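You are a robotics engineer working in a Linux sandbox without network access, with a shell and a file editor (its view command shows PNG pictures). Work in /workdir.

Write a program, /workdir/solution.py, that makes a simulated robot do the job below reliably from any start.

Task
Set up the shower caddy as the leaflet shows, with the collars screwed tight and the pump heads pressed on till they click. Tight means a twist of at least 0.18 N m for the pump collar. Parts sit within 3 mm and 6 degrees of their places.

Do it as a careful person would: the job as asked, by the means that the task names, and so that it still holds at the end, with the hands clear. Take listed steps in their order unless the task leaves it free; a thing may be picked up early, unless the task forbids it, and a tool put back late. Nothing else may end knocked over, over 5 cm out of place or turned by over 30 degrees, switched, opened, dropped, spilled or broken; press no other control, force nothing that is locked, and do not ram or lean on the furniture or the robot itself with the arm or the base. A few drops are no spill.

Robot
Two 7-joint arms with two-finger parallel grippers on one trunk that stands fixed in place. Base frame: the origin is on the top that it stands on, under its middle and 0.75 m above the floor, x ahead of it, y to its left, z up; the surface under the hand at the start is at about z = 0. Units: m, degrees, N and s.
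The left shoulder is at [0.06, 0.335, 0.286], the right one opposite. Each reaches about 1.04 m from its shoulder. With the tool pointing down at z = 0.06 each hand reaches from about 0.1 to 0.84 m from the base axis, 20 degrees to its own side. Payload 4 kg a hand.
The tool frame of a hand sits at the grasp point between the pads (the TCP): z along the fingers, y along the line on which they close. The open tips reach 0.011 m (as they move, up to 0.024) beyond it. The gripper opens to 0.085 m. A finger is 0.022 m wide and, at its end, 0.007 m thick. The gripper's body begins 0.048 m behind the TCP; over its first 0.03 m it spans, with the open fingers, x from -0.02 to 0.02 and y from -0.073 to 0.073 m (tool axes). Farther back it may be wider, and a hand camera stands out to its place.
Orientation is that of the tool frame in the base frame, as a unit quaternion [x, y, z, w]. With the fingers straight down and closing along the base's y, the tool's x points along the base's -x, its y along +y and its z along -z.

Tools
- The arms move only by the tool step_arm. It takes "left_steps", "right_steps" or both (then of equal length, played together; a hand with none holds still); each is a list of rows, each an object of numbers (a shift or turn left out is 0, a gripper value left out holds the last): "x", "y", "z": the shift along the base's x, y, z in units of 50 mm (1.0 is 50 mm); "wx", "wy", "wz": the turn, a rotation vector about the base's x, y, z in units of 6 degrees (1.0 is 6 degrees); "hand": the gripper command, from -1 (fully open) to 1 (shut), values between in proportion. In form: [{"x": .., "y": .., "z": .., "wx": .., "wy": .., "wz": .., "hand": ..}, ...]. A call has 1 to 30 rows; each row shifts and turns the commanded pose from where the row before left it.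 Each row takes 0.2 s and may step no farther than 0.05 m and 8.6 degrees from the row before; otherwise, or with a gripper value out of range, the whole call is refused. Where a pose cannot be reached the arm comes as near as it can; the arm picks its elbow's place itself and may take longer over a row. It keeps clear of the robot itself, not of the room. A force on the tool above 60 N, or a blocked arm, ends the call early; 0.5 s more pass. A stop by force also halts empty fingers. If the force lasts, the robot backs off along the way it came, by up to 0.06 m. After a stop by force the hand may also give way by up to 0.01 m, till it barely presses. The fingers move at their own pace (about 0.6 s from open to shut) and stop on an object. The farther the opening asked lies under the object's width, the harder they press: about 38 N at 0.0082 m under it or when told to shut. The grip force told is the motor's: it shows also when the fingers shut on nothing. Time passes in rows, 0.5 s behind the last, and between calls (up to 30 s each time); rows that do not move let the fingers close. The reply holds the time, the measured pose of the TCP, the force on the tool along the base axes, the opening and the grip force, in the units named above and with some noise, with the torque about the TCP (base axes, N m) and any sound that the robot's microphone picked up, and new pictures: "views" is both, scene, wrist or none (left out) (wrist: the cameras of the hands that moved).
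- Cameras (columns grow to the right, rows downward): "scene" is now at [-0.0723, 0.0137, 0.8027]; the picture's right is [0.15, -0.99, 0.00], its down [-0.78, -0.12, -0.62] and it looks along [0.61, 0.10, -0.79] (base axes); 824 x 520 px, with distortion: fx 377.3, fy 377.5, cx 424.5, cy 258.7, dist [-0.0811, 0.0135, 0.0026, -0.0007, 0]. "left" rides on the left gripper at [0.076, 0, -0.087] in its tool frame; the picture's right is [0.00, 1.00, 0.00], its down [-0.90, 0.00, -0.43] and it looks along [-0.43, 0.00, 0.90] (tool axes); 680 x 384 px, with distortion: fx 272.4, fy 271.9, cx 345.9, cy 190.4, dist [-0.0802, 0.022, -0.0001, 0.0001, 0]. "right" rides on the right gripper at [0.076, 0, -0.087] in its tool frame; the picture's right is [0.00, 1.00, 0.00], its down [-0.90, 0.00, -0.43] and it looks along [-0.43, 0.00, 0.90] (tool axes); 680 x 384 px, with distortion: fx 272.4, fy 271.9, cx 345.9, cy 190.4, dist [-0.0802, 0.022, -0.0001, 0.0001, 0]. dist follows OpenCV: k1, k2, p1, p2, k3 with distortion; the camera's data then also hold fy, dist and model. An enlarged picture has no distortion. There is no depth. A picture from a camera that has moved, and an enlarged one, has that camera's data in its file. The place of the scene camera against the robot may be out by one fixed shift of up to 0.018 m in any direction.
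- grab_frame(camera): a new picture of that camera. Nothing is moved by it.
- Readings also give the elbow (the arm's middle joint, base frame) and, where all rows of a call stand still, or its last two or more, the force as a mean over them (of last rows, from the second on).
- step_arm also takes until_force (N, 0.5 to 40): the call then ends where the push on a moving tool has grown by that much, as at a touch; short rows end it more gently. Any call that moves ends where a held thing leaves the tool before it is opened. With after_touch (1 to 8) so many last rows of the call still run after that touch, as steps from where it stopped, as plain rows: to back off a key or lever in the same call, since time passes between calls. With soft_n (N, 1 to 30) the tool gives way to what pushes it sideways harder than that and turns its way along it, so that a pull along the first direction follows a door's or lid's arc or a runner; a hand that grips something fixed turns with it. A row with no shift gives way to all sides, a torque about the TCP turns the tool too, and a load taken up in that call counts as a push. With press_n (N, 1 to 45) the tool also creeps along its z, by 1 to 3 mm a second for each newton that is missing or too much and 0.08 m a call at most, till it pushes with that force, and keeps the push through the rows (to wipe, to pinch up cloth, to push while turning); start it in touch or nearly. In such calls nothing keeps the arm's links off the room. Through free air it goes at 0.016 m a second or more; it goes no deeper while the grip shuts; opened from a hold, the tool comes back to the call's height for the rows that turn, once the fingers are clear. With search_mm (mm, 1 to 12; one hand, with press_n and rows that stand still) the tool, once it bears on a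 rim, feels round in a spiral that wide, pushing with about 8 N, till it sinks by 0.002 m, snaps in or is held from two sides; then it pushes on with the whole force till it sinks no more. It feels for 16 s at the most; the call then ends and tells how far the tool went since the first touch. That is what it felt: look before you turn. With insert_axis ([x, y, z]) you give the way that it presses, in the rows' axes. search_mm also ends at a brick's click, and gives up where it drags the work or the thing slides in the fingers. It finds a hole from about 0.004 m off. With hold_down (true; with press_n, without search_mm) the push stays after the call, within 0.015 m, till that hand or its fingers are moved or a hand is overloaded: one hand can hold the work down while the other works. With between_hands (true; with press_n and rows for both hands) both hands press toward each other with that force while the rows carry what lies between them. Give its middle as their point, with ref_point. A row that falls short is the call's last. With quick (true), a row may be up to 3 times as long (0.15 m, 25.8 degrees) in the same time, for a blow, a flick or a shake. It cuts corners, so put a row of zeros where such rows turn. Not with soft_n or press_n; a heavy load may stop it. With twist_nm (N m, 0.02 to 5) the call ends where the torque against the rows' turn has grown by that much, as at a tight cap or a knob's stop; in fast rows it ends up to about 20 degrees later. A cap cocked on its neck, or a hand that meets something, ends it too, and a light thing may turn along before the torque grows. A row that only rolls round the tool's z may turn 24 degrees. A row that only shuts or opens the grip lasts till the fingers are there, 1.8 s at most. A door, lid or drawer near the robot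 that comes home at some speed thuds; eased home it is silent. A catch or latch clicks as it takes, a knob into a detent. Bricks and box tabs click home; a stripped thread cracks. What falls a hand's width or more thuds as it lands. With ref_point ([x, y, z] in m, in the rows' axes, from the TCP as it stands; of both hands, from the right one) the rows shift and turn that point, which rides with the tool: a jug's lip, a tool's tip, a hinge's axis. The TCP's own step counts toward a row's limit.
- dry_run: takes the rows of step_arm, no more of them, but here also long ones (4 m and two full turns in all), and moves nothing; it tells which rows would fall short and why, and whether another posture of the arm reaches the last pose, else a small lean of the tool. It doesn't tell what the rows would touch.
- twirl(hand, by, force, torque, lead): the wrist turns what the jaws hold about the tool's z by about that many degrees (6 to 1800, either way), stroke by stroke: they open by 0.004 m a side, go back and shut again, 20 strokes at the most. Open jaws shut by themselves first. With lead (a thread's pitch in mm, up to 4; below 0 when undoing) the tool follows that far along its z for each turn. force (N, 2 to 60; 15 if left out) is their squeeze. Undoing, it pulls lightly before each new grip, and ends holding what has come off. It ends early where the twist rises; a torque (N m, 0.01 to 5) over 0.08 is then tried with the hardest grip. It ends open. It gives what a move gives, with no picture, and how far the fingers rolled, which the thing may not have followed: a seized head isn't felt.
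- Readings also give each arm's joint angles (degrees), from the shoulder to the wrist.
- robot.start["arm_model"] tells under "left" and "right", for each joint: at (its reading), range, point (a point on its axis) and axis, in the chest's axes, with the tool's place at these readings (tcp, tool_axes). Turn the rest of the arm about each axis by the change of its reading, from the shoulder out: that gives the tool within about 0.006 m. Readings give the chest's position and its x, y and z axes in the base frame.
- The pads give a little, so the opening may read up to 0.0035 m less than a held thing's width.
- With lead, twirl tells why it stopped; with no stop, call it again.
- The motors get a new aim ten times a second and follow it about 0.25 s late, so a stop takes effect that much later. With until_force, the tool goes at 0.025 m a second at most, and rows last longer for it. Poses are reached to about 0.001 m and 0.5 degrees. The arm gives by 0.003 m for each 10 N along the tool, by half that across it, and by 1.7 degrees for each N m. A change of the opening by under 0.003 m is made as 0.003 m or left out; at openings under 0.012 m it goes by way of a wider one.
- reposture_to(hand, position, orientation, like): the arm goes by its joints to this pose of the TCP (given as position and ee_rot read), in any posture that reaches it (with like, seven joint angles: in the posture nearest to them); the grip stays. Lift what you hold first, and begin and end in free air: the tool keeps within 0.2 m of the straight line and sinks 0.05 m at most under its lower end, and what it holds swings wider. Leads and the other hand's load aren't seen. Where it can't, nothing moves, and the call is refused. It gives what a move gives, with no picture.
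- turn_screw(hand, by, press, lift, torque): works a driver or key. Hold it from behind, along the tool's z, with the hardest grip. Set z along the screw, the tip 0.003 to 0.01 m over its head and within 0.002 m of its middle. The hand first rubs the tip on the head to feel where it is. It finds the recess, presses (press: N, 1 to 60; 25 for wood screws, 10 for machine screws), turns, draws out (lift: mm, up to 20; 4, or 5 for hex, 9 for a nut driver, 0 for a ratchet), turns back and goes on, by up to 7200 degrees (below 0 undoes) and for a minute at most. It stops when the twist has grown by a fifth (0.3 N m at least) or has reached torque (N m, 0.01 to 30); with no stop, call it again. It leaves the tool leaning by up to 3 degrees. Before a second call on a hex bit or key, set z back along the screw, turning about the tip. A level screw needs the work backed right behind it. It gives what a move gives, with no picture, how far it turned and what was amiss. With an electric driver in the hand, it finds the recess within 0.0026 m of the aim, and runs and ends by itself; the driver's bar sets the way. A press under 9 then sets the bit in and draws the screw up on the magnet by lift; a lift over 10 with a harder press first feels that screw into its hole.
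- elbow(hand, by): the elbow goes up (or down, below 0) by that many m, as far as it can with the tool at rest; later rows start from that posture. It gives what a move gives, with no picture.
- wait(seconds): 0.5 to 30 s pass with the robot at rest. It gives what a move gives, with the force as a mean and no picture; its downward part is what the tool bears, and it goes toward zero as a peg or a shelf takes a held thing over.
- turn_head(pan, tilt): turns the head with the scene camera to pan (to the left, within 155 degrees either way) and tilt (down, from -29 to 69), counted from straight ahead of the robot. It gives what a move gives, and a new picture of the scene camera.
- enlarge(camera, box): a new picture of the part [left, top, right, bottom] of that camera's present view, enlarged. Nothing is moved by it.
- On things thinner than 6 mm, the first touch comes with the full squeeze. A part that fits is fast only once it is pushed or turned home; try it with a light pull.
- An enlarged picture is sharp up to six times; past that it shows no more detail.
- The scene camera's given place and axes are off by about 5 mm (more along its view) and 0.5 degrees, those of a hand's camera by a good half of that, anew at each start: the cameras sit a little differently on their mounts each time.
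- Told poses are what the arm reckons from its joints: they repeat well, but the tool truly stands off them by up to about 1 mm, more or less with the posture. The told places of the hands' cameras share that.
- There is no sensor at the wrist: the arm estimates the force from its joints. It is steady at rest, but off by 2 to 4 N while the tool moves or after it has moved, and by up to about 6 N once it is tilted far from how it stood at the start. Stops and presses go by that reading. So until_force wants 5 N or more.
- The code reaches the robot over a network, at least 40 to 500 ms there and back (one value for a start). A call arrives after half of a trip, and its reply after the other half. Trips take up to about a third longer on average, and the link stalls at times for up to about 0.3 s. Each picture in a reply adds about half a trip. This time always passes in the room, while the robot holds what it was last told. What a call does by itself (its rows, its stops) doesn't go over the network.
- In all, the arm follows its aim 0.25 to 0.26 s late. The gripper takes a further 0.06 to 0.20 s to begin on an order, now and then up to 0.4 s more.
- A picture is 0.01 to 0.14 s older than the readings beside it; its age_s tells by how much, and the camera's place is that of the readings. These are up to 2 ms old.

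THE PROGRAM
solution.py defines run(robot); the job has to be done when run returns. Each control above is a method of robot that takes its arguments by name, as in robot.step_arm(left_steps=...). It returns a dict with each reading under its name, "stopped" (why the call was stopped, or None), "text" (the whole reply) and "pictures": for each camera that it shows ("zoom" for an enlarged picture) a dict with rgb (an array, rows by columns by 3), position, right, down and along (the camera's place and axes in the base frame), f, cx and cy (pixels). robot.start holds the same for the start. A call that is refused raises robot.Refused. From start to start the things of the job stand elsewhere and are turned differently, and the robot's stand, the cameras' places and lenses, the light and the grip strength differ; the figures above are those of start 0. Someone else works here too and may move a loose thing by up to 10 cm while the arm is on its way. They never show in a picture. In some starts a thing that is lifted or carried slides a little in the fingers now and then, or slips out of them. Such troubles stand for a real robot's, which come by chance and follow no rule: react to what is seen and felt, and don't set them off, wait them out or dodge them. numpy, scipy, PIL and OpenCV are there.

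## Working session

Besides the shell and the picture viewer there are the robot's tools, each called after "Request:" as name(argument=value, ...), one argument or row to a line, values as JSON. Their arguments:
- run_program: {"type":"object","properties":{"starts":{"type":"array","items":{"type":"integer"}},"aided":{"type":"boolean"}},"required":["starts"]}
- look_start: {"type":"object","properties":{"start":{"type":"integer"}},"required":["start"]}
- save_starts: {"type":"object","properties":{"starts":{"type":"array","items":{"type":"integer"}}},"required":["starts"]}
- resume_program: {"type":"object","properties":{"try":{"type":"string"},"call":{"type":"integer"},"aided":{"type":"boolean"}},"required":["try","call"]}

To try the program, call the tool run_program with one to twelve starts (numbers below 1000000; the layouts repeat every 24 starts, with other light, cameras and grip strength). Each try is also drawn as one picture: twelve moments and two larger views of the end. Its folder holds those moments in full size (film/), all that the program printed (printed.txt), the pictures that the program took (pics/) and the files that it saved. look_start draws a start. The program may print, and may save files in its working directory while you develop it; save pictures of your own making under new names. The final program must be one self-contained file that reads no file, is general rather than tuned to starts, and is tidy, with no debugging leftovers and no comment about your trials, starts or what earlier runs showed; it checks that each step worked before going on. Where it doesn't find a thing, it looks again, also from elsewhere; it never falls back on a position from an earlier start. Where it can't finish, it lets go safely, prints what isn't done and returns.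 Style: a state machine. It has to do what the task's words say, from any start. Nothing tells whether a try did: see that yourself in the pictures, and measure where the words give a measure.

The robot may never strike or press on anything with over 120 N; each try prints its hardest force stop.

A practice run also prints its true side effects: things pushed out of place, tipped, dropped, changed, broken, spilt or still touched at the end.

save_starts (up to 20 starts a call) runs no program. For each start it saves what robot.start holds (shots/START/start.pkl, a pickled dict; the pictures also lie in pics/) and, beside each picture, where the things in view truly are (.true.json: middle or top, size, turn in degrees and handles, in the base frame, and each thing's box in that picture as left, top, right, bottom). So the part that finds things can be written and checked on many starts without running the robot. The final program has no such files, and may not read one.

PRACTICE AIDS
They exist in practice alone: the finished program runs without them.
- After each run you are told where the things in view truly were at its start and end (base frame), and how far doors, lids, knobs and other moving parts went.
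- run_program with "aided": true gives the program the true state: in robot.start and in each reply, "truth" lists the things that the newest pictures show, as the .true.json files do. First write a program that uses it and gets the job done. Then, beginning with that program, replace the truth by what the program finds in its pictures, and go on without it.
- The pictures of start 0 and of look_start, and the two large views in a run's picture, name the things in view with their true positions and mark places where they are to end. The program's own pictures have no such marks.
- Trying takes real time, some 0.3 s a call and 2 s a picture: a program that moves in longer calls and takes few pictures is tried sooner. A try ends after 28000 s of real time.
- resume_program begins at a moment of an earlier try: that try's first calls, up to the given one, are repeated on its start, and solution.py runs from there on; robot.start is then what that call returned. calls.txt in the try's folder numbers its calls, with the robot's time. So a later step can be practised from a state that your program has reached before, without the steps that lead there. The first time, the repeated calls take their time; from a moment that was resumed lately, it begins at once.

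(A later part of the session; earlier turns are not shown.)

```bash
cd /workdir && cat src/a_geometry.py src/b_models.py
```

```text
import enum
import functools
import heapq
import itertools
from dataclasses import dataclass, field, replace

import cv2
import numpy as np
from scipy.spatial import ConvexHull
from scipy.spatial.transform import Rotation


# ----------------------------------------------------------------- geometry

MM = 0.001
X, Y, Z = np.eye(3)


def norm(v):
    return np.sqrt(np.einsum("...i,...i", v, v))


def unit(v):
    return v / np.maximum(norm(v), 1e-12)[..., None]


def rotation_of(vector):
    """Rotation matrix, or a stack of them, from rotation vectors."""
    return Rotation.from_rotvec(vector.reshape(-1, 3)).as_matrix().reshape(vector.shape + (3,))


def turn(axis, degrees):
    return rotation_of(np.radians(degrees)[..., None] * np.asarray(axis))


def frame(position=(0, 0, 0), rotation=np.eye(3)):
    """Pose as a 4 x 4 matrix; stacks of positions and rotations give a stack."""
    position, rotation = np.asarray(position, float), np.asarray(rotation, float)
    pose = np.zeros(np.broadcast_shapes(position.shape[:-1], rotation.shape[:-2]) + (4, 4))
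    pose[..., :3, :3], pose[..., :3, 3], pose[..., 3, 3] = rotation, position, 1
    return pose


def at(x=0.0, y=0.0, z=0.0, yaw=0.0):
    """Pose from millimetres and degrees."""
    return frame(np.array([x, y, z]) * MM, turn(Z, yaw))


def inverse(pose):
    back = np.swapaxes(pose[..., :3, :3], -1, -2)
    return frame(-(back @ pose[..., :3, 3:])[..., 0], back)


def spin(pose, vectors):
    return vectors @ np.swapaxes(pose[..., :3, :3], -1, -2)


def apply(pose, points):
    return spin(pose, points) + (pose[..., None, :3, 3] if pose.ndim > 2 else pose[:3, 3])


def shifted(pose, by):
    return frame(pose[..., :3, 3] + by, pose[..., :3, :3])


def nudged(pose, twist):
    """The pose shifted by twist[:3] and turned about its origin by twist[3:], in base axes."""
    return frame(pose[..., :3, 3] + twist[..., :3], rotation_of(twist[..., 3:]) @ pose[..., :3, :3])


def difference(to, start):
    """The twist that nudges start onto to."""
    rotation = Rotation.from_matrix(to[:3, :3] @ start[:3, :3].T)
    return np.r_[to[:3, 3] - start[:3, 3], rotation.as_rotvec()]


def angle_between(a, b):
    return np.degrees(np.arccos(np.clip((unit(a) * unit(b)).sum(-1), -1, 1)))


def heading(vector):
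    return np.degrees(np.arctan2(vector[..., 1], vector[..., 0]))


def wrapped(degrees):
    return (degrees + 180) % 360 - 180


def spaced(low, high, step):
    """Middles of equal cells, none longer than step."""
    count = max(1, int(np.ceil((high - low) / step - 1e-6)))
    return low + (np.arange(count) + 0.5) * (high - low) / count


class Solids:
    """A set of boxes and cylinders (about their z) for ray casting and clearance."""

    def __init__(self, poses=(), halves=(), rounds=()):
        self.poses = np.reshape(poses, (-1, 4, 4)).astype(float)
        self.halves = np.reshape(halves, (-1, 3)).astype(float)
        self.rounds = np.array(rounds, bool)

    def __add__(self, other):
        return Solids(np.concatenate([self.poses, other.poses]),
                      np.concatenate([self.halves, other.halves]),
                      np.concatenate([self.rounds, other.rounds]))

    def __len__(self):
        return len(self.poses)

    def moved(self, pose):
        return Solids(pose @ self.poses, self.halves, self.rounds)

    def grown(self, by):
        return Solids(self.poses, np.maximum(self.halves + by, 1e-5), self.rounds)

    def only(self, keep):
        return Solids(self.poses[keep], self.halves[keep], self.rounds[keep])

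    def local(self, points):
        """The points in each solid's own axes, as three arrays of solids by points."""
        back = np.moveaxis(inverse(self.poses)[:, :3], 1, 0).astype(np.float32)
        return back[..., :3] @ points.T.astype(np.float32) + back[..., 3:]

    def distances(self, points):
        """Signed distances, solids by points."""
        out = np.abs(self.local(points))
        out[0, self.rounds] = np.hypot(*out[:2, self.rounds])
        out -= self.halves.T[..., None]
        out[1, self.rounds] = -1
        return np.sqrt(np.square(np.maximum(out, 0)).sum(0)) + np.minimum(out.max(0), 0)

    def near(self, points, reach):
        """Those that may come within reach of the points."""
        middle = (points.min(0) + points.max(0)) / 2
        return self.only(self.distances(middle[None])[:, 0] < norm(points - middle).max() + reach)

    def entries(self, eye, points):
        """Fraction of the way from eye to each point at which each solid is entered (inf: missed)."""
        start, halves = self.local(eye[None]), self.halves.T[..., None].astype(np.float32)
        way = self.local(points) - start
        way[np.abs(way) < 1e-9] = 1e-9
        middle, half = -start / way, halves / np.abs(way)
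        s, w = start[:2, self.rounds], way[:2, self.rounds]
        speed = (w * w).sum(0)
        gap = halves[0, self.rounds] ** 2 - (s[0] * w[1] - s[1] * w[0]) ** 2 / speed
        middle[0, self.rounds] = -(s * w).sum(0) / speed
        half[0, self.rounds] = np.sign(gap) * np.sqrt(np.abs(gap) / speed)
        enter, leave = (middle - half).max(0), (middle + half).min(0)
        return np.where((enter < leave) & (enter > 0), enter, np.inf)

    def hide(self, eye, points):
        return (self.entries(eye, points) < 1).any(0)


class Shape:
    """A rigid model built in millimetres: solids, edge samples and coloured surface samples."""

    def __init__(self, colours="", step=3.0, trust=1.0):
        self.colours, self.step = frozenset(colours.split()), step
        self.trust = trust  # weight of the colour against the edges
        self.solids = Solids()
        self.edges = np.zeros((0, 14))  # core point, tangent, two face normals, radius, owner
        self.skin = np.zeros((0, 7))  # point, normal, area
        self.hull = np.zeros((0, 3))
        self.hollow = None  # finer solids, where a finger may reach inside

    @property
    def middle(self):
        return (self.hull.min(0) + self.hull.max(0)) / 2

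    @property
    def radius(self):
        return norm(self.hull - self.middle).max()

    def cloud(self):
        return surface_points(self.solids, np.full(len(self.solids), 0.008))[0]

    def add_edge(self, points, tangent, first, second, radius=0.0):
        rows = np.zeros((len(points), 14))
        rows[:, :3], rows[:, 3:6], rows[:, 6:9], rows[:, 9:12] = points * MM, tangent, first, second
        rows[:, 12:] = radius * MM, len(self.solids) - 1
        self.edges = np.vstack([self.edges, rows])

    def add_skin(self, points, normal, area):
        rows = np.zeros((len(points), 7))
        rows[:, :3], rows[:, 3:6], rows[:, 6] = points * MM, normal, area
        self.skin = np.vstack([self.skin, rows])

    def box(self, size, middle, upright=0.0, level=0.0, axes=np.eye(3), drawn=True):
        """A box; upright and level are the radii of its z edges and of the others."""
        half, middle = np.array(size) / 2, np.array(middle, float)
        self.solids += Solids(frame(middle * MM, axes), half * MM, [False])
        corners = np.array(list(itertools.product((-1, 1), repeat=3)))
        self.hull = np.vstack([self.hull, (corners * (half - 0.4 * level) @ axes.T + middle) * MM])
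        for i in range(3 if drawn else 0):
            j, k = (i + 1) % 3, (i + 2) % 3
            radius, trim = (upright, level) if i == 2 else (level, upright)
            run = spaced(trim - half[i], half[i] - trim, self.step)[:, None] * axes[:, i]
            for a, b in itertools.product((-1, 1), repeat=2):
                core = middle + a * (half[j] - radius) * axes[:, j] + b * (half[k] - radius) * axes[:, k]
                self.add_edge(core + run, axes[:, i], a * axes[:, j], b * axes[:, k], radius)
            cells = np.array(list(itertools.product(*(spaced(-half[n], half[n], 2.5 * self.step) for n in (j, k)))))
            for a in (-1, 1):
                face = middle + a * half[i] * axes[:, i] + cells @ axes[:, [j, k]].T
                self.add_skin(face, a * axes[:, i], 4 * half[j] * half[k] / len(cells))
        return self

    def outline(self, size, middle, axes=np.eye(3)):
        """The rim of a rectangular pocket, or the border of a label, on the last solid."""
        half = np.array(size) / 2
        for i, a in itertools.product((0, 1), (-1, 1)):
            run = spaced(-half[i], half[i], self.step)[:, None] * axes[:, i]
            points = np.array(middle) + a * half[1 - i] * axes[:, 1 - i] + run
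            self.add_edge(points, axes[:, i], axes[:, 2], axes[:, 2])
        local = np.abs((self.skin[:, :3] / MM - middle) @ axes)
        self.skin = self.skin[~(local < np.r_[half, 0.1]).all(1)]
        return self

    def circle(self, radius, middle, up, axes=np.eye(3), sunk=False):
        angles = spaced(0, 2 * np.pi, min(self.step / radius, 0.4))
        rim = np.c_[np.cos(angles), np.sin(angles)] @ axes[:, :2].T
        face = up * axes[:, 2]
        self.add_edge(middle + radius * rim, np.cross(axes[:, 2], rim), face if sunk else rim, face)

    def cylinder(self, diameter, low, high, base=(0, 0, 0), axes=np.eye(3), rims=(-1, 1), drawn=True):
        radius, axis, base = diameter / 2, axes[:, 2], np.array(base, float)
        self.solids += Solids(frame((base + (low + high) / 2 * axis) * MM, axes),
                              np.array([radius, radius, (high - low) / 2]) * MM, [True])
        ring = spin(frame(rotation=axes), turn(Z, np.arange(0, 360, 30.0))[:, :, 0])
        for up, level in ((-1, low), (1, high)):
            self.hull = np.vstack([self.hull, (base + level * axis + radius * ring) * MM])
            if drawn and up in rims:
                self.circle(radius, base + level * axis, up, axes)
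                self.add_skin(base + level * axis + 0.7 * radius * ring, up * axis, np.pi * radius ** 2 / 12)
        if drawn:
            for side in (-1, 1):
                self.add_edge(base + spaced(low, high, self.step)[:, None] * axis, side * axis, 0, 0, radius)
            levels = spaced(low, high, 2.5 * self.step)
            for level in levels:
                self.add_skin(base + level * axis + radius * ring, ring,
                              np.pi * diameter * (high - low) / 12 / len(levels))
        return self

    def bore(self, diameter, level, up):
        """The mouth of a hole along z in the last solid."""
        self.circle(diameter / 2, level * Z, up, sunk=True)
        return self

    def contour(self, pose, eye, edges=None):
        """Edge points, tangents and outward normals as seen from eye, with which face it and which are borders."""
        edges = self.edges if edges is None else edges
        core, along = apply(pose, edges[:, :3]), spin(pose, edges[:, 3:6])
        first, second, radius = spin(pose, edges[:, 6:9]), spin(pose, edges[:, 9:12]), edges[:, 12]
        ray = core - eye
        across = np.cross(along, ray)
        out = unit(across)
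        out *= np.where((out * (first + second)).sum(-1) < 0, -1, 1)[..., None]
        sees = [(normal * ray).sum(-1) + radius <= 0 for normal in (first, second)]
        barrel = ~edges[:, 6:9].any(1)
        border = (sees[0] != sees[1]) | barrel
        swell = 1 / np.sqrt(np.maximum(1 - (radius / np.maximum(norm(across), 1e-6)) ** 2, 0.5))
        point = core + radius[:, None] * np.where(border[..., None], out * swell[..., None], unit(first + second))
        facing = (border | sees[0] & (radius < 1.6 * MM)) & (norm(across) > 0.2 * norm(ray))
        return point, along, out, facing, border


# ------------------------------------------------------- models of the things

ORDER = ("teal", "purple", "orange")  # as the leaflet shows them, from the end away from the dish
BOTTLE_X = (-128.2, -53.1, 22.0)  # caddy frame in mm: x toward the dish's end, the slots at -y
ROW_Y, SLOT_Y, BRUSH_X, DISH_X = 14.9, -36.2, 73.0, 128.1
CADDY_TOP = 30.0
ALONG_X = turn(Y, 90)


def caddy_shape():
    shape = Shape("grey").box((336, 108, CADDY_TOP - 2.5), (0, 0, CADDY_TOP / 2 + 1.25), upright=7.5)
    for x in BOTTLE_X:
        shape.outline((51.4, 51.4), (x, ROW_Y, CADDY_TOP)).outline((51.3, 4.6), (x, SLOT_Y, CADDY_TOP))
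    return shape.outline((23.4, 33.5), (BRUSH_X, ROW_Y, CADDY_TOP)).outline((59.4, 86.5), (DISH_X, 0, CADDY_TOP))


def bottle_shape(colour):
    shape = Shape(colour).box((50, 50, 95), (0, 0, 47.5), 2.8, 2.8)
    for yaw in (0, 90, 180, 270):
        face = turn(Z, yaw) @ turn(X, 90)
        shape.outline((40.3, 40.3), 25 * face[:, 2] + 56 * Z, face)
    return shape.cylinder(25.2, 95, 111.4).bore(19.5, 111.4, 1)


def tube_shape():
    shape = Shape("white", 2).cylinder(24.3, 0, 2, rims=(1,))
    shape.cylinder(14, 2, 18).cylinder(9, 18, 26.8, rims=()).cylinder(7, 26.8, 35.4, rims=(1,))
    return shape.cylinder(16.3, -31, 0, rims=()).cylinder(10, -37, -31, drawn=False).cylinder(5, -99.5, -40, rims=())


def collar_shape():
    shape = Shape("chrome white grey black", 2).cylinder(33.6, 0, 18.5).bore(14.7, 18.5, 1).bore(28.3, 0, -1)
    shape.skin = shape.skin[np.abs(shape.skin[:, 5]) > 0.5]
    return shape


def head_shape():
    shape = Shape("black chrome", 2).cylinder(19, 0, 14, rims=(-1,)).cylinder(23, 15.8, 19.4)
    shape.edges = shape.edges[(shape.edges[:, 13] == 0) | (shape.edges[:, 11] >= 0)]
    shape.cylinder(6.1, 12, 27, (0, 0, 15.8), ALONG_X, rims=())
    return shape.cylinder(5.4, 0, 6, (26.5, 0, 15.8), turn(Y, 125), rims=(1,))


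def plate_shape(colour):
    return Shape(colour, 2).box((50, 3.7, 34), (0, 0, 17), 0.6, 0.6)


def dish_shape():
    shape = Shape("white chrome").box((58, 85, 22), (0, 0, 11), 3.9, 0.6).outline((50, 77.3), (0, 0, 22))
    shape.add_skin(np.array(list(itertools.product(spaced(-22, 22, 8), spaced(-36, 36, 8), [20]))), Z, 64)
    walls = Shape().box((58, 85, 4), (0, 0, 2))
    for side in (-1, 1):
        walls.box((4, 85, 22), (27 * side, 0, 11)).box((58, 4, 22), (0, 40.5 * side, 11))
    shape.hollow = walls.solids
    return shape


def grid_shape():
    shape = Shape("timber")
    for x in (-24, -8, 8, 24):
        shape.box((9.7, 85, 8), (x, 0, 11), 0.7, 0.7)
    for y in (-31.7, 31.7):
        shape.box((49, 11.5, 7), (0, y, 3.5), 0.7, 0.7)
    return shape


def soap_shape():
    return Shape("green").box((44, 70, 22), (0, 0, 11), 3.7, 3.7)


def brush_shape():
    shape = Shape("timber", 2).box((11, 32, 88), (0, 0, 44), 1.5, 1.5)
    shape.skin = shape.skin[(shape.skin[:, 3] == 0) | (shape.skin[:, 2] > 77 * MM)]
    return shape.box((21, 26, 73.5), (0, 0, 39.25), drawn=False)


def rack_shape():
    """The board with the rack for the tubes, the pegs for the heads and a holder; origin under the middle tube."""
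    shape = Shape("wood", 5).box((270, 230, 10), (95, 0, 5)).box((40, 220, 8), (0, 0, 112))
    for y in (-106, 106):
        shape.box((40, 8, 98), (0, y, 59))
    for y in (-75, 0, 75):
        shape.cylinder(16, 10, 22, (125, y, 0), drawn=False)
    for side in (-1, 1):
        shape.box((45, 5, 14), (195.3, 15 * side, 17)).box((5, 25, 14), (195.3 + 20 * side, 0, 17), drawn=False)
    return shape


def tray_shape(stocked=False):
    """The board with the slots for the name plates, with or without them; origin under the middle slot."""
    shape = Shape("wood", 5).box((270, 230, 12), (19.5, 0, 6), upright=6)
    skin, shape.step = shape.skin, 2.5
    for y in (-75, 0, 75) if stocked else ():
        shape.box((3.7, 50, 26), (0, y, 25))
    shape.skin = skin
    return shape


def leaflet_shape(lean=27.0):
    """Origin under the middle of the sheet's lower edge, x out of its printed side."""
    slope = turn(Y, -lean)
    shape = Shape("white chrome grey", 10, trust=0.3).box((2, 420, 297), 148.5 * slope[:, 2] + 2 * Z, axes=slope)
    shape.box((190, 420, 2), (-95, 0, 1))
    return shape.box((90, 270, 150), (-125, 0, 77), drawn=False)


def tub_shape():
    return Shape("white chrome orange", 8, trust=0.6).box((312, 222, 75), (0, 0, 37.5), upright=22).outline((296, 206), (0, 0, 75))


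# --------------------------------------------------------- model of the robot

OPEN = 0.085
PAD_LENGTH, PAD_WIDTH = 38.0, 22.0


def tip_reach(opening):
    """How far the fingertips stand beyond the TCP."""
    return (23.6 - 57.15 + np.sqrt(57.15 ** 2 - (opening / MM / 2 - 6.2) ** 2)) * MM


@functools.lru_cache(maxsize=None)
def hand_shape(opening):
    """Gripper, camera and wrist in the tool frame; the first two solids are the pads."""
    half, tip = opening / MM / 2, tip_reach(opening) / MM
    shape = Shape()

    def block(x, y, z):
        low, high = np.sort([x, y, z]).T
        shape.box(high - low, (low + high) / 2, drawn=False)

    def link(start, end, width):
        way = np.r_[0, np.subtract(end, start)]
        shape.box((width, 14, norm(way) + 12), np.r_[0, start] + way / 2,
                  axes=np.c_[X, np.cross(unit(way), X), unit(way)], drawn=False)

    for s in (-1, 1):
        block((-11, 11), (s * half, s * (half + 6.7)), (tip - PAD_LENGTH, tip))
    for s in (-1, 1):
        block((-8, 8), (s * (half + 6.7), s * (half + 13)), (tip - 46, tip - 6.5))
        block((-14, 14), (s * (half + 1), s * (half + 26)), (tip - 55, tip - 42))
    for s in (-1, 1):
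        link((s * (half + 25.5), tip - 51), (s * (54 + 0.22 * half), -68 - 0.013 * half ** 2), 28)
        link((s * (half + 7), tip - 46), (s * 12.7, -86), 39)
    block((-20, 20), (-25, 25), (-78, -48))
    block((-30, 30), (-45, 45), (-100, -76))
    block((-52, -36), (-20, 20), (-118, -85))
    shape.cylinder(77, -150, -86, drawn=False)
    block((62, 97), (-22, 22), (-116, -84))
    block((36, 66), (-10, 10), (-126, -100))
    block((30, 82), (-46, 46), (-185, -132))
    return shape.cylinder(86, -260, -150, drawn=False)


def surface_points(solids, steps):
    """Points all over the solids' surfaces, with the index of the solid that each lies on."""
    points, owners = [], []
    for i, (pose, half, is_round, step) in enumerate(zip(solids.poses, solids.halves, solids.rounds, steps)):
        ticks = [np.linspace(-1, 1, int(np.ceil(2 * h / step)) + 1) for h in half]
        grid = np.stack(np.meshgrid(*ticks), -1).reshape(-1, 3)
        grid = grid[np.abs(grid).max(1) > 0.999]
        if is_round:
            grid[:, :2] = unit(grid[:, :2]) * np.abs(grid[:, :2]).max(1, keepdims=True)
        points.append(apply(pose, grid * half))
        owners.append(np.full(len(grid), i))
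    return np.vstack(points), np.concatenate(owners)


@functools.lru_cache(maxsize=None)
def hand_points(opening, coarse=False):
    """Points on the hand in the tool frame, and the room that each needs."""
    solids = hand_shape(opening).solids
    steps, needs = np.repeat([[3.7, 1], [5, 2.5], [7, 4.5], [9, 7.5], [15, 14]], [2, 4, 4, 6, 2], 0).T * MM
    points, owners = surface_points(solids, np.maximum(2 * steps, 0.014) if coarse else steps)
    corner = np.maximum(np.abs(points[:, [0, 2]] - (0, tip_reach(opening) - 0.019)) - (0.006, 0.014), 0)
    keep = (owners > 1) | (norm(corner) < 5.3 * MM) | coarse
    keep &= solids.grown(-MM).distances(points).min(0) > 0
    return points[keep], needs[owners[keep]]


def hand_probes(opening):
    """A few points of the hand, for a first rough check."""
    half, tip = opening / 2 + 0.004, tip_reach(opening)
    corners = [(0.011, half, tip), (0.011, half, tip - 0.02), (0.014, half + 0.022, tip - 0.05), (0.02, 0.02, -0.048),
               (0.014, 0.06, -0.075), (0.03, 0.045, -0.08)]
    mirrored = np.array(corners)[:, None] * np.array(list(itertools.product((-1, 1), (-1, 1), [1])))
    return np.vstack([mirrored.reshape(-1, 3), (0.097, 0, -0.084), (0.062, 0, -0.084), (-0.052, 0, -0.085)])


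class Kinematics:
    """The joints of one arm, from the robot's own model of it."""

    def __init__(self, name, start, tool):
        model = start["arm_model"][name]
        self.side, self.tool = 1 if name == "left" else -1, tool
        self.points, self.axes = np.array(model["point"]) + start["chest position"], unit(np.array(model["axis"]))
        self.readings, self.ranges = np.array(model["at"]), np.array(model["range"]).T
        self.shoulder, elbow, wrist = self.points[[1, 3, 5]]
        self.upper, self.fore, self.hand = norm(elbow - self.shoulder), norm(wrist - elbow), norm(tool[:3, 3] - wrist)

    def wrist(self, tools):
        return tools[..., :3, 3] - self.hand * tools[..., :3, 2]

    def solve(self, tools):
        """Joint angles with the elbow at its highest, and the least margin to a limit (below 0: out of reach)."""
        way = self.wrist(tools) - self.shoulder
        span, level = norm(way), norm(way[..., :2])
        a, b = self.upper, self.fore
        swing = heading(way) + self.side * np.degrees(0.0065 / np.maximum(level, 0.05))
        bend = np.degrees(np.arccos(np.clip((span ** 2 - a * a - b * b) / (2 * a * b), -1, 1)))
        lift = np.degrees(np.arctan2(level, way[..., 2])
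                          - np.arccos(np.clip((a * a + span ** 2 - b * b) / (2 * a * span), -1, 1)))
        rest = np.swapaxes(turn(Z, swing) @ turn(Y, lift + bend), -1, -2) @ tools[..., :3, :3] @ turn(Z, 180)
        twist, fold = heading(rest[..., :, 2]), angle_between(rest[..., :, 2], Z)
        roll = twist + heading(rest[..., 2, :] * (-1, 1, 1))
        through = np.abs(twist) > 90  # the wrist is bent the other way
        twist = wrapped(twist + 180 * through) * np.minimum(fold / 45, 1)
        roll = wrapped(roll - twist)
        joints = [-self.side * swing, lift, 0 * lift, bend, self.side * twist, fold * (1 - 2 * through), self.side * roll]
        return np.stack(joints, -1), np.min([bend - 10, 142 - bend, 114 - fold, 168 - np.abs(roll)], 0)

    def elbows(self, tools):
        joints, _ = self.solve(tools)
        return self.shoulder + self.upper * (turn(Z, -self.side * joints[..., 0]) @ turn(Y, joints[..., 1]))[..., 2]

    def link_points(self, tools, elbows):
        """Points along the middle of the upper arm, the forearm and the wrist."""
        wrists = self.wrist(tools)
        return np.concatenate([np.linspace(self.shoulder, elbows, 8)[3:], np.linspace(elbows, wrists, 7),
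                               [wrists + 0.04 * tools[:, :3, 2]]]).swapaxes(0, 1)

    def track(self, joints, tools):
        """Follow close poses with the least joint motion, as the arm does: the last joints and all elbows, or None."""
        elbows = []
        for tool in [*tools, tools[-1], tools[-1]]:
            turns = turn(self.axes, joints - self.readings)
            hinges = frame(self.points - np.einsum("nij,nj->ni", turns, self.points), turns)
            chain = np.array(list(itertools.accumulate(hinges, np.matmul)))
            points, axes = apply(chain, self.points[:, None])[:, 0], spin(chain, self.axes[:, None])[:, 0]
            pose = chain[-1] @ self.tool
            error, free = difference(tool, pose), np.ones(7, bool)
            jacobian = np.c_[np.cross(axes, pose[:3, 3] - points), axes].T
            for _ in range(2):
                part = jacobian * free
                step = np.degrees(part.T @ np.linalg.solve(part @ part.T + 1e-5 * np.eye(6), error))
                free &= (joints + step > self.ranges[0] + 2) & (joints + step < self.ranges[1] - 2)
            if np.abs(step).max() > 25 or norm(error[:3]) > 0.03 or norm(error[3:]) > 0.2:
                return None
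            joints = joints + step * free
            elbows.append(points[3])
        elbows = np.array(elbows[1:-1])
        sunk = (self.elbows(tools) - elbows)[:, 2]
        return (joints, elbows) if norm(error) < 0.004 and sunk.max() < max(sunk[0], 0) + 0.08 else None


def sweep(start, end, extra_turns, fractions):
    """Poses along a straight move: the tool's z swings over directly, the roll may go the long way round."""
    swing = np.cross(start[:3, 2], end[:3, 2])
    swing = unit(swing) * np.radians(angle_between(start[:3, 2], end[:3, 2]))
    swung = rotation_of(swing) @ start[:3, :3]
    roll = heading(swung.T @ end[:3, 0]) + 360 * extra_turns
    rotations = rotation_of(fractions[:, None] * swing) @ start[:3, :3] @ turn(Z, roll * fractions)
    size = norm(end[:3, 3] - start[:3, 3]), np.hypot(roll, np.degrees(norm(swing)))
    return frame(start[:3, 3] + fractions[:, None] * (end[:3, 3] - start[:3, 3]), rotations), size


def paced(start, end, extra_turns=0, stride=0.048):
    """The poses of the rows of one straight move that starts and ends gently."""
    _, (length, angle) = sweep(start, end, extra_turns, np.ones(1))
    need = max(length / stride, angle / 8.3)
    for count in itertools.count(1):
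        speeds = np.minimum(1, 0.36 * np.minimum(np.arange(count) + 1, np.arange(count, 0, -1)))
        if speeds.sum() >= need:
            return sweep(start, end, extra_turns, np.cumsum(speeds) / speeds.sum())[0]


def as_rows(start, poses):
    rows = []
    for pose in poses:
        twist = difference(pose, start)
        values = np.r_[twist[:3] / 0.05, np.degrees(twist[3:]) / 6]
        rows.append(dict(zip(("x", "y", "z", "wx", "wy", "wz"), values.tolist())))
        start = pose
    return rows
```

```bash
cd /workdir && cat src/c_vision.py
```

```text
# ------------------------------------------------------------------- vision

# Colours relative to the table's, as (brightness, red over green, blue over green) in logarithms:
# the share of the picture, the mean, and the lower triangle of the spread.
COLOURS = {
    "table": (4, -0.01, 0.00, 0.00, 0.160, -0.002, 0.015, 0.005, -0.001, 0.017),
    "wood": (3, 0.04, 0.17, -0.14, 0.177, -0.008, 0.023, 0.013, -0.010, 0.024),
    "floor": (1, -1.15, 0.42, -0.12, 0.250, 0, 0.080, 0, 0, 0.060),
    "other": (1, -0.60, 0.10, -0.05, 0.600, 0, 0.400, 0, 0, 0.400),
    "grey": (1, -0.33, 0.05, 0.09, 0.141, 0.004, 0.015, 0.004, 0.001, 0.018),
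    "white": (1, 0.11, 0.09, 0.01, 0.182, -0.020, 0.026, 0.029, -0.021, 0.027),
    "black": (1, -0.78, 0.13, -0.03, 0.254, 0.000, 0.043, -0.010, -0.074, 0.040),
    "chrome": (0.5, -0.41, 0.11, 0.02, 0.332, -0.025, 0.030, 0.028, -0.038, 0.032),
    "bristle": (0.5, -0.46, 0.24, -0.28, 0.299, -0.013, 0.070, 0.021, -0.101, 0.036),
    "timber": (1, -0.25, 0.30, -0.38, 0.310, -0.034, 0.025, 0.062, -0.042, 0.049),
    "green": (1, 0.03, -0.05, -0.23, 0.200, -0.007, 0.032, 0.020, 0.008, 0.029),
    "teal": (1, -0.50, -0.53, -0.02, 0.274, 0.062, 0.268, 0.010, -0.029, 0.032),
    "purple": (1, -0.41, 0.38, 0.57, 0.233, -0.021, 0.085, -0.023, 0.140, 0.098),
    "orange": (1, -0.51, 0.57, -0.58, 0.271, -0.048, 0.089, 0.075, -0.146, 0.098),
}


@dataclass
class Camera:
    """What is learnt about a camera: the error of its told pose and the colour in which it shows the table."""
    mount: np.ndarray = field(default_factory=lambda: np.eye(4))
    table: np.ndarray = None

    def balance(self, views):
        """Take the commonest pale green in the working area for the table."""
        area = np.array(list(itertools.product(spaced(0.25, 0.7, 0.01), spaced(-0.55, 0.55, 0.01), [0.0])))
        samples = []
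        for view in views:
            pixels, _ = view.project(area)
            x, y = pixels[view.contains(pixels) & ~view.robot.hide(view.eye, area)].astype(int).T
            samples.append(np.log(view.rgb[y, x] + 10.0))
        samples = np.vstack(samples)
        tints, tint = samples[:, [0, 2]] - samples[:, 1:2], np.array([-0.04, -0.1])
        prior = np.exp(-0.5 * norm((tints - tint) / (0.08, 0.15)) ** 2)
        prior *= samples[:, 1] > np.quantile(samples[:, 1], 0.3)
        for width in (0.06, 0.04, 0.03, 0.03, 0.03):
            weight = prior * np.exp(-0.5 * (norm(tints - tint) / width) ** 2) + 1e-12
            tint = weight @ tints / weight.sum()
        self.table = weight @ samples / weight.sum()


class View:
    """One picture with its camera and with the robot's own solids as they stood."""

    def __init__(self, picture, camera, robot=Solids()):
        self.rgb = np.ascontiguousarray(picture["rgb"])
        left, _, right = np.linalg.svd(np.c_[picture["right"], picture["down"], picture["along"]])
        self.told = frame(picture["position"], left @ right)
        self.camera, self.robot = camera, robot
        self.focal = np.array([picture["f"], picture.get("fy", picture["f"])])
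        self.middle = np.array([picture["cx"], picture["cy"]])
        self.lens = np.array(picture.get("dist", np.zeros(5)), float)
        self.size = np.array(self.rgb.shape[1::-1])
        self.cache = {}

    @property
    def pose(self):
        return self.told @ self.camera.mount

    @property
    def eye(self):
        return self.pose[:3, 3]

    def project(self, points):
        """Pixel places and depths."""
        pose = self.pose
        local = (points - pose[:3, 3]) @ pose[:3, :3]
        depth = np.maximum(local[..., 2], 1e-3)
        flat = local[..., :2] / depth[..., None]
        if self.lens.any():
            k1, k2, p1, p2, _ = self.lens
            x, y = flat[..., 0], flat[..., 1]
            r2 = np.minimum(x * x + y * y, 4)
            flat = flat * (1 + r2 * (k1 + k2 * r2))[..., None] + np.stack(
                [2 * p1 * x * y + p2 * (r2 + 2 * x * x), p1 * (r2 + 2 * y * y) + 2 * p2 * x * y], -1)
        return flat * self.focal + self.middle, depth

    def rays(self, pixels):
        """Directions of unit depth through the pixels."""
        flat = ((pixels - self.middle) / self.focal).reshape(-1, 1, 2)
        flat = cv2.undistortPoints(flat, np.eye(3), self.lens)[:, 0]
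        return spin(self.pose, np.c_[flat, np.ones(len(flat))])

    def contains(self, pixels, margin=2):
        return ((pixels > margin) & (pixels < self.size - 1 - margin)).all(-1)

    def cached(self, key, make):
        if key not in self.cache:
            self.cache[key] = make()
        return self.cache[key]

    def slopes(self, blur):
        """Colour gradients along x and y, as step heights relative to the local brightness."""
        def make():
            smooth = cv2.GaussianBlur(self.rgb.astype(np.float32), (0, 0), blur)
            level = cv2.GaussianBlur(smooth.mean(2), (0, 0), 2 + 2 * blur)[..., None] + 30
            gain = np.float32(2.5 * np.hypot(blur, 1) / 8) / level
            return [cv2.Sobel(smooth, -1, *order) * gain for order in ((1, 0), (0, 1))]
        return self.cached(("slopes", blur), make)

    def classify(self):
        """Each colour's chance at each pixel, in 255ths; a clipped channel counts as at least that bright."""
        smooth = cv2.GaussianBlur(self.rgb.astype(np.float32), (0, 0), 0.8)
        red, green, blue = cv2.split(np.log(smooth + 10) - self.camera.table.astype(np.float32))
        light, warm, cool = (red + green + blue) / 3, red - green, blue - green
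        clipped = smooth[..., 0] > 248, smooth[..., 1] > 248
        chances = {}
        for name, (share, l, w, c, ll, wl, ww, cl, cw, cc) in COLOURS.items():
            first = (light - l) / ll
            second, third = warm - w - wl * first, cool - c - cl * first
            second = np.where(clipped[0] & (second < 0), 0.2 * second, second) / ww
            third = (np.where(clipped[1] & (third > 0), 0.3 * third, third) - cw * second) / cc
            chances[name] = share / (ll * ww * cc) / np.square(np.square(5 + first ** 2 + second ** 2 + third ** 2))
        total = sum(chances.values())
        return {name: (255 * chance / total).astype(np.uint8) for name, chance in chances.items()}

    def chance(self, colours):
        chances = self.cached("chances", self.classify)
        return sum(chances[name] for name in colours) * np.float32(1 / 255)


def sample(image, pixels):
    """Bilinear values at a 2-D array of pixel places."""
    return cv2.remap(image, pixels.astype(np.float32), None, cv2.INTER_LINEAR, borderMode=cv2.BORDER_REPLICATE)


@dataclass
class Match:
    """Model edge points of one view with the picture's edges across them."""
    points: np.ndarray
    normals: np.ndarray
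    offsets: np.ndarray  # candidate places along each normal
    strengths: np.ndarray
    grain: np.ndarray  # size of a pixel at each point
    rows: np.ndarray

    def nearest(self, moved, width):
        """Offset and support of the most plausible edge, once the points have moved so far."""
        width = np.hypot(width, 0.6 * self.grain)[:, None]
        support = self.strengths * np.exp(-0.5 * ((self.offsets - moved[:, None]) / width) ** 2)
        best = support.argmax(1)[:, None]
        return np.take_along_axis(self.offsets, best, 1)[:, 0], np.take_along_axis(support, best, 1)[:, 0]


def match_edges(view, shape, pose, others, reach):
    """Search the picture across each visible model edge, up to reach to either side."""
    eye = view.eye
    point, along, out, facing, _ = shape.contour(pose, eye)
    pixel, depth = view.project(point)
    rows = np.flatnonzero(facing & view.contains(pixel, 4))
    if len(rows):
        own = shape.solids.moved(pose).grown(-0.3 * MM).entries(eye, point[rows]) < 1
        own[shape.edges[rows, 13].astype(int), np.arange(len(rows))] = False
        hiders = others + view.robot
        hiders = hiders.near(np.vstack([eye, point[rows]]), 0)
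        rows = rows[~own.any(0) & ~hiders.hide(eye, point[rows])]
    if len(rows) < 4:
        return None
    point, out, pixel = point[rows], out[rows], pixel[rows]
    tangent = unit(view.project(point + 1e-4 * along[rows])[0] - pixel)
    normal = tangent[:, ::-1] * (1, -1)
    scale = ((view.project(point + 1e-4 * out)[0] - pixel) * normal).sum(1) / 1e-4
    normal, scale = normal * np.sign(scale)[:, None], np.abs(scale)
    span = max(reach * np.median(scale), 3.0)
    blur = 0.8 if span < 10 else 1.5 if span < 24 else 2.6
    steps = np.linspace(-span, span, 2 * int(np.ceil(span / (0.6 * blur))) + 1)
    places = pixel[:, None] + steps[:, None] * normal[:, None]
    gx, gy = (sample(image, places) for image in view.slopes(blur))
    crossing = norm(gx * normal[:, :1, None] + gy * normal[:, 1:, None])
    response = crossing - norm(gx * tangent[:, :1, None] + gy * tangent[:, 1:, None])
    before, here, after = crossing[:, :-2], crossing[:, 1:-1], crossing[:, 2:]
    peak = (here >= before) & (here > after)
    fine = np.where(peak, (before - after) / np.minimum(2 * (before - 2 * here + after), -1e-9), 0)
    height = np.clip(response[:, 1:-1] - 0.02, 0, None) * peak
    strengths = height / (height + 0.06) * (0.5 + 0.5 * height / (height.max(1, keepdims=True) + 1e-6))
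    offsets = (steps[1:-1] + fine * (steps[1] - steps[0])) / scale[:, None]
    return Match(point, out, offsets, strengths, 1 / scale, rows)


def levers(match, origin):
    """How a twist about origin moves the matched points along their normals."""
    return np.c_[match.normals, np.cross(match.points - origin, match.normals)]


def weights(match, support):
    return support / (np.hypot(0.5 * match.grain, 0.25 * MM) ** 2 * 4)


def refine(shape, pose, views, others, doubt, reaches=(6, 3, 1.5), axes=None):
    """Align the model's edges with all views. doubt: deviations (mm, degrees) in the given axes or the pose's."""
    axes = np.kron(np.eye(2), pose[:3, :3] if axes is None else axes)
    prior = axes @ np.diag(np.r_[np.array(doubt[:3]) * MM, np.radians(doubt[3:])] ** -2) @ axes.T
    anchor, matches = pose, []
    for reach in np.array(reaches) * MM:
        matches = [m for m in (match_edges(v, shape, pose, others, reach) for v in views) if m]
        arms = [levers(m, pose[:3, 3]) for m in matches]
        twist, pull = np.zeros(6), prior @ difference(anchor, pose)
        for width in reach * np.array([0.6, 0.45, 0.3, 0.2, 0.2]):
            stiffness, force = prior.copy(), pull.copy()
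            for match, arm in zip(matches, arms):
                offset, support = match.nearest(arm @ twist, width)
                weighted = arm.T * weights(match, support)
                stiffness += weighted @ arm
                force += weighted @ offset
            twist = np.linalg.solve(stiffness, force)
        pose = nudged(pose, twist)
    return pose


def edge_support(shape, pose, views, others, width=0.6):
    """Mean support of the visible model edges, and how many views' worth of them there are."""
    matches = [m for m in (match_edges(v, shape, pose, others, 3 * width * MM) for v in views) if m]
    support = np.concatenate([[]] + [m.nearest(np.zeros(len(m.rows)), width * MM)[1] for m in matches])
    return support.sum() / (len(support) + 5), len(support) / (0.4 * len(shape.edges))


def calibrate(things, views, others, reaches=(8, 5, 3, 2, 1.5, 1.5)):
    """Fit the cameras' mounts together with (shape, pose) things that lie flat on the table."""
    mounts = list({id(v.camera): v.camera.mount for v in views}.values())
    poses = [pose for _, pose in things]
    count = 6 * (len(poses) + len(mounts))
    flat = np.r_[1, 1, 0.1 * MM, np.radians([0.03, 0.03, 90])]
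    loose = np.r_[np.full(3, 4 * MM), np.radians(np.full(3, 0.5))]
    prior = np.r_[np.tile(flat, len(poses)), np.tile(loose, len(mounts))] ** -2
    for reach in np.array(reaches) * MM:
        state = np.concatenate([difference(pose, start) for pose, (_, start) in zip(poses, things)]
                               + [difference(mount, np.eye(4)) for mount in mounts])
        terms = []
        for (i, (shape, _)), view in itertools.product(enumerate(things), views):
            match = match_edges(view, shape, poses[i], others, reach)
            if match:
                arm = np.zeros((len(match.rows), count))
                j = len(poses) + [id(m) for m in mounts].index(id(view.camera.mount))
                arm[:, 6 * i:6 * i + 6] = levers(match, poses[i][:3, 3])
                arm[:, 6 * j:6 * j + 6] = -levers(match, view.eye) @ np.kron(np.eye(2), view.told[:3, :3])
                terms.append((match, arm))
        step = np.zeros(count)
        for width in reach * np.array([0.6, 0.45, 0.3, 0.2, 0.2]):
            stiffness, force = np.diag(prior), -prior * state
            for match, arm in terms:
                offset, support = match.nearest(arm @ step, width)
                weighted = arm.T * weights(match, support) * 0.05
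                stiffness += weighted @ arm
                force += weighted @ offset
            step = np.linalg.solve(stiffness, force)
        poses = [nudged(pose, twist) for pose, twist in zip(poses, step.reshape(-1, 6))]
        for mount, twist in zip(mounts, step.reshape(-1, 6)[len(poses):]):
            mount[:] = nudged(mount, twist)
    return poses
```

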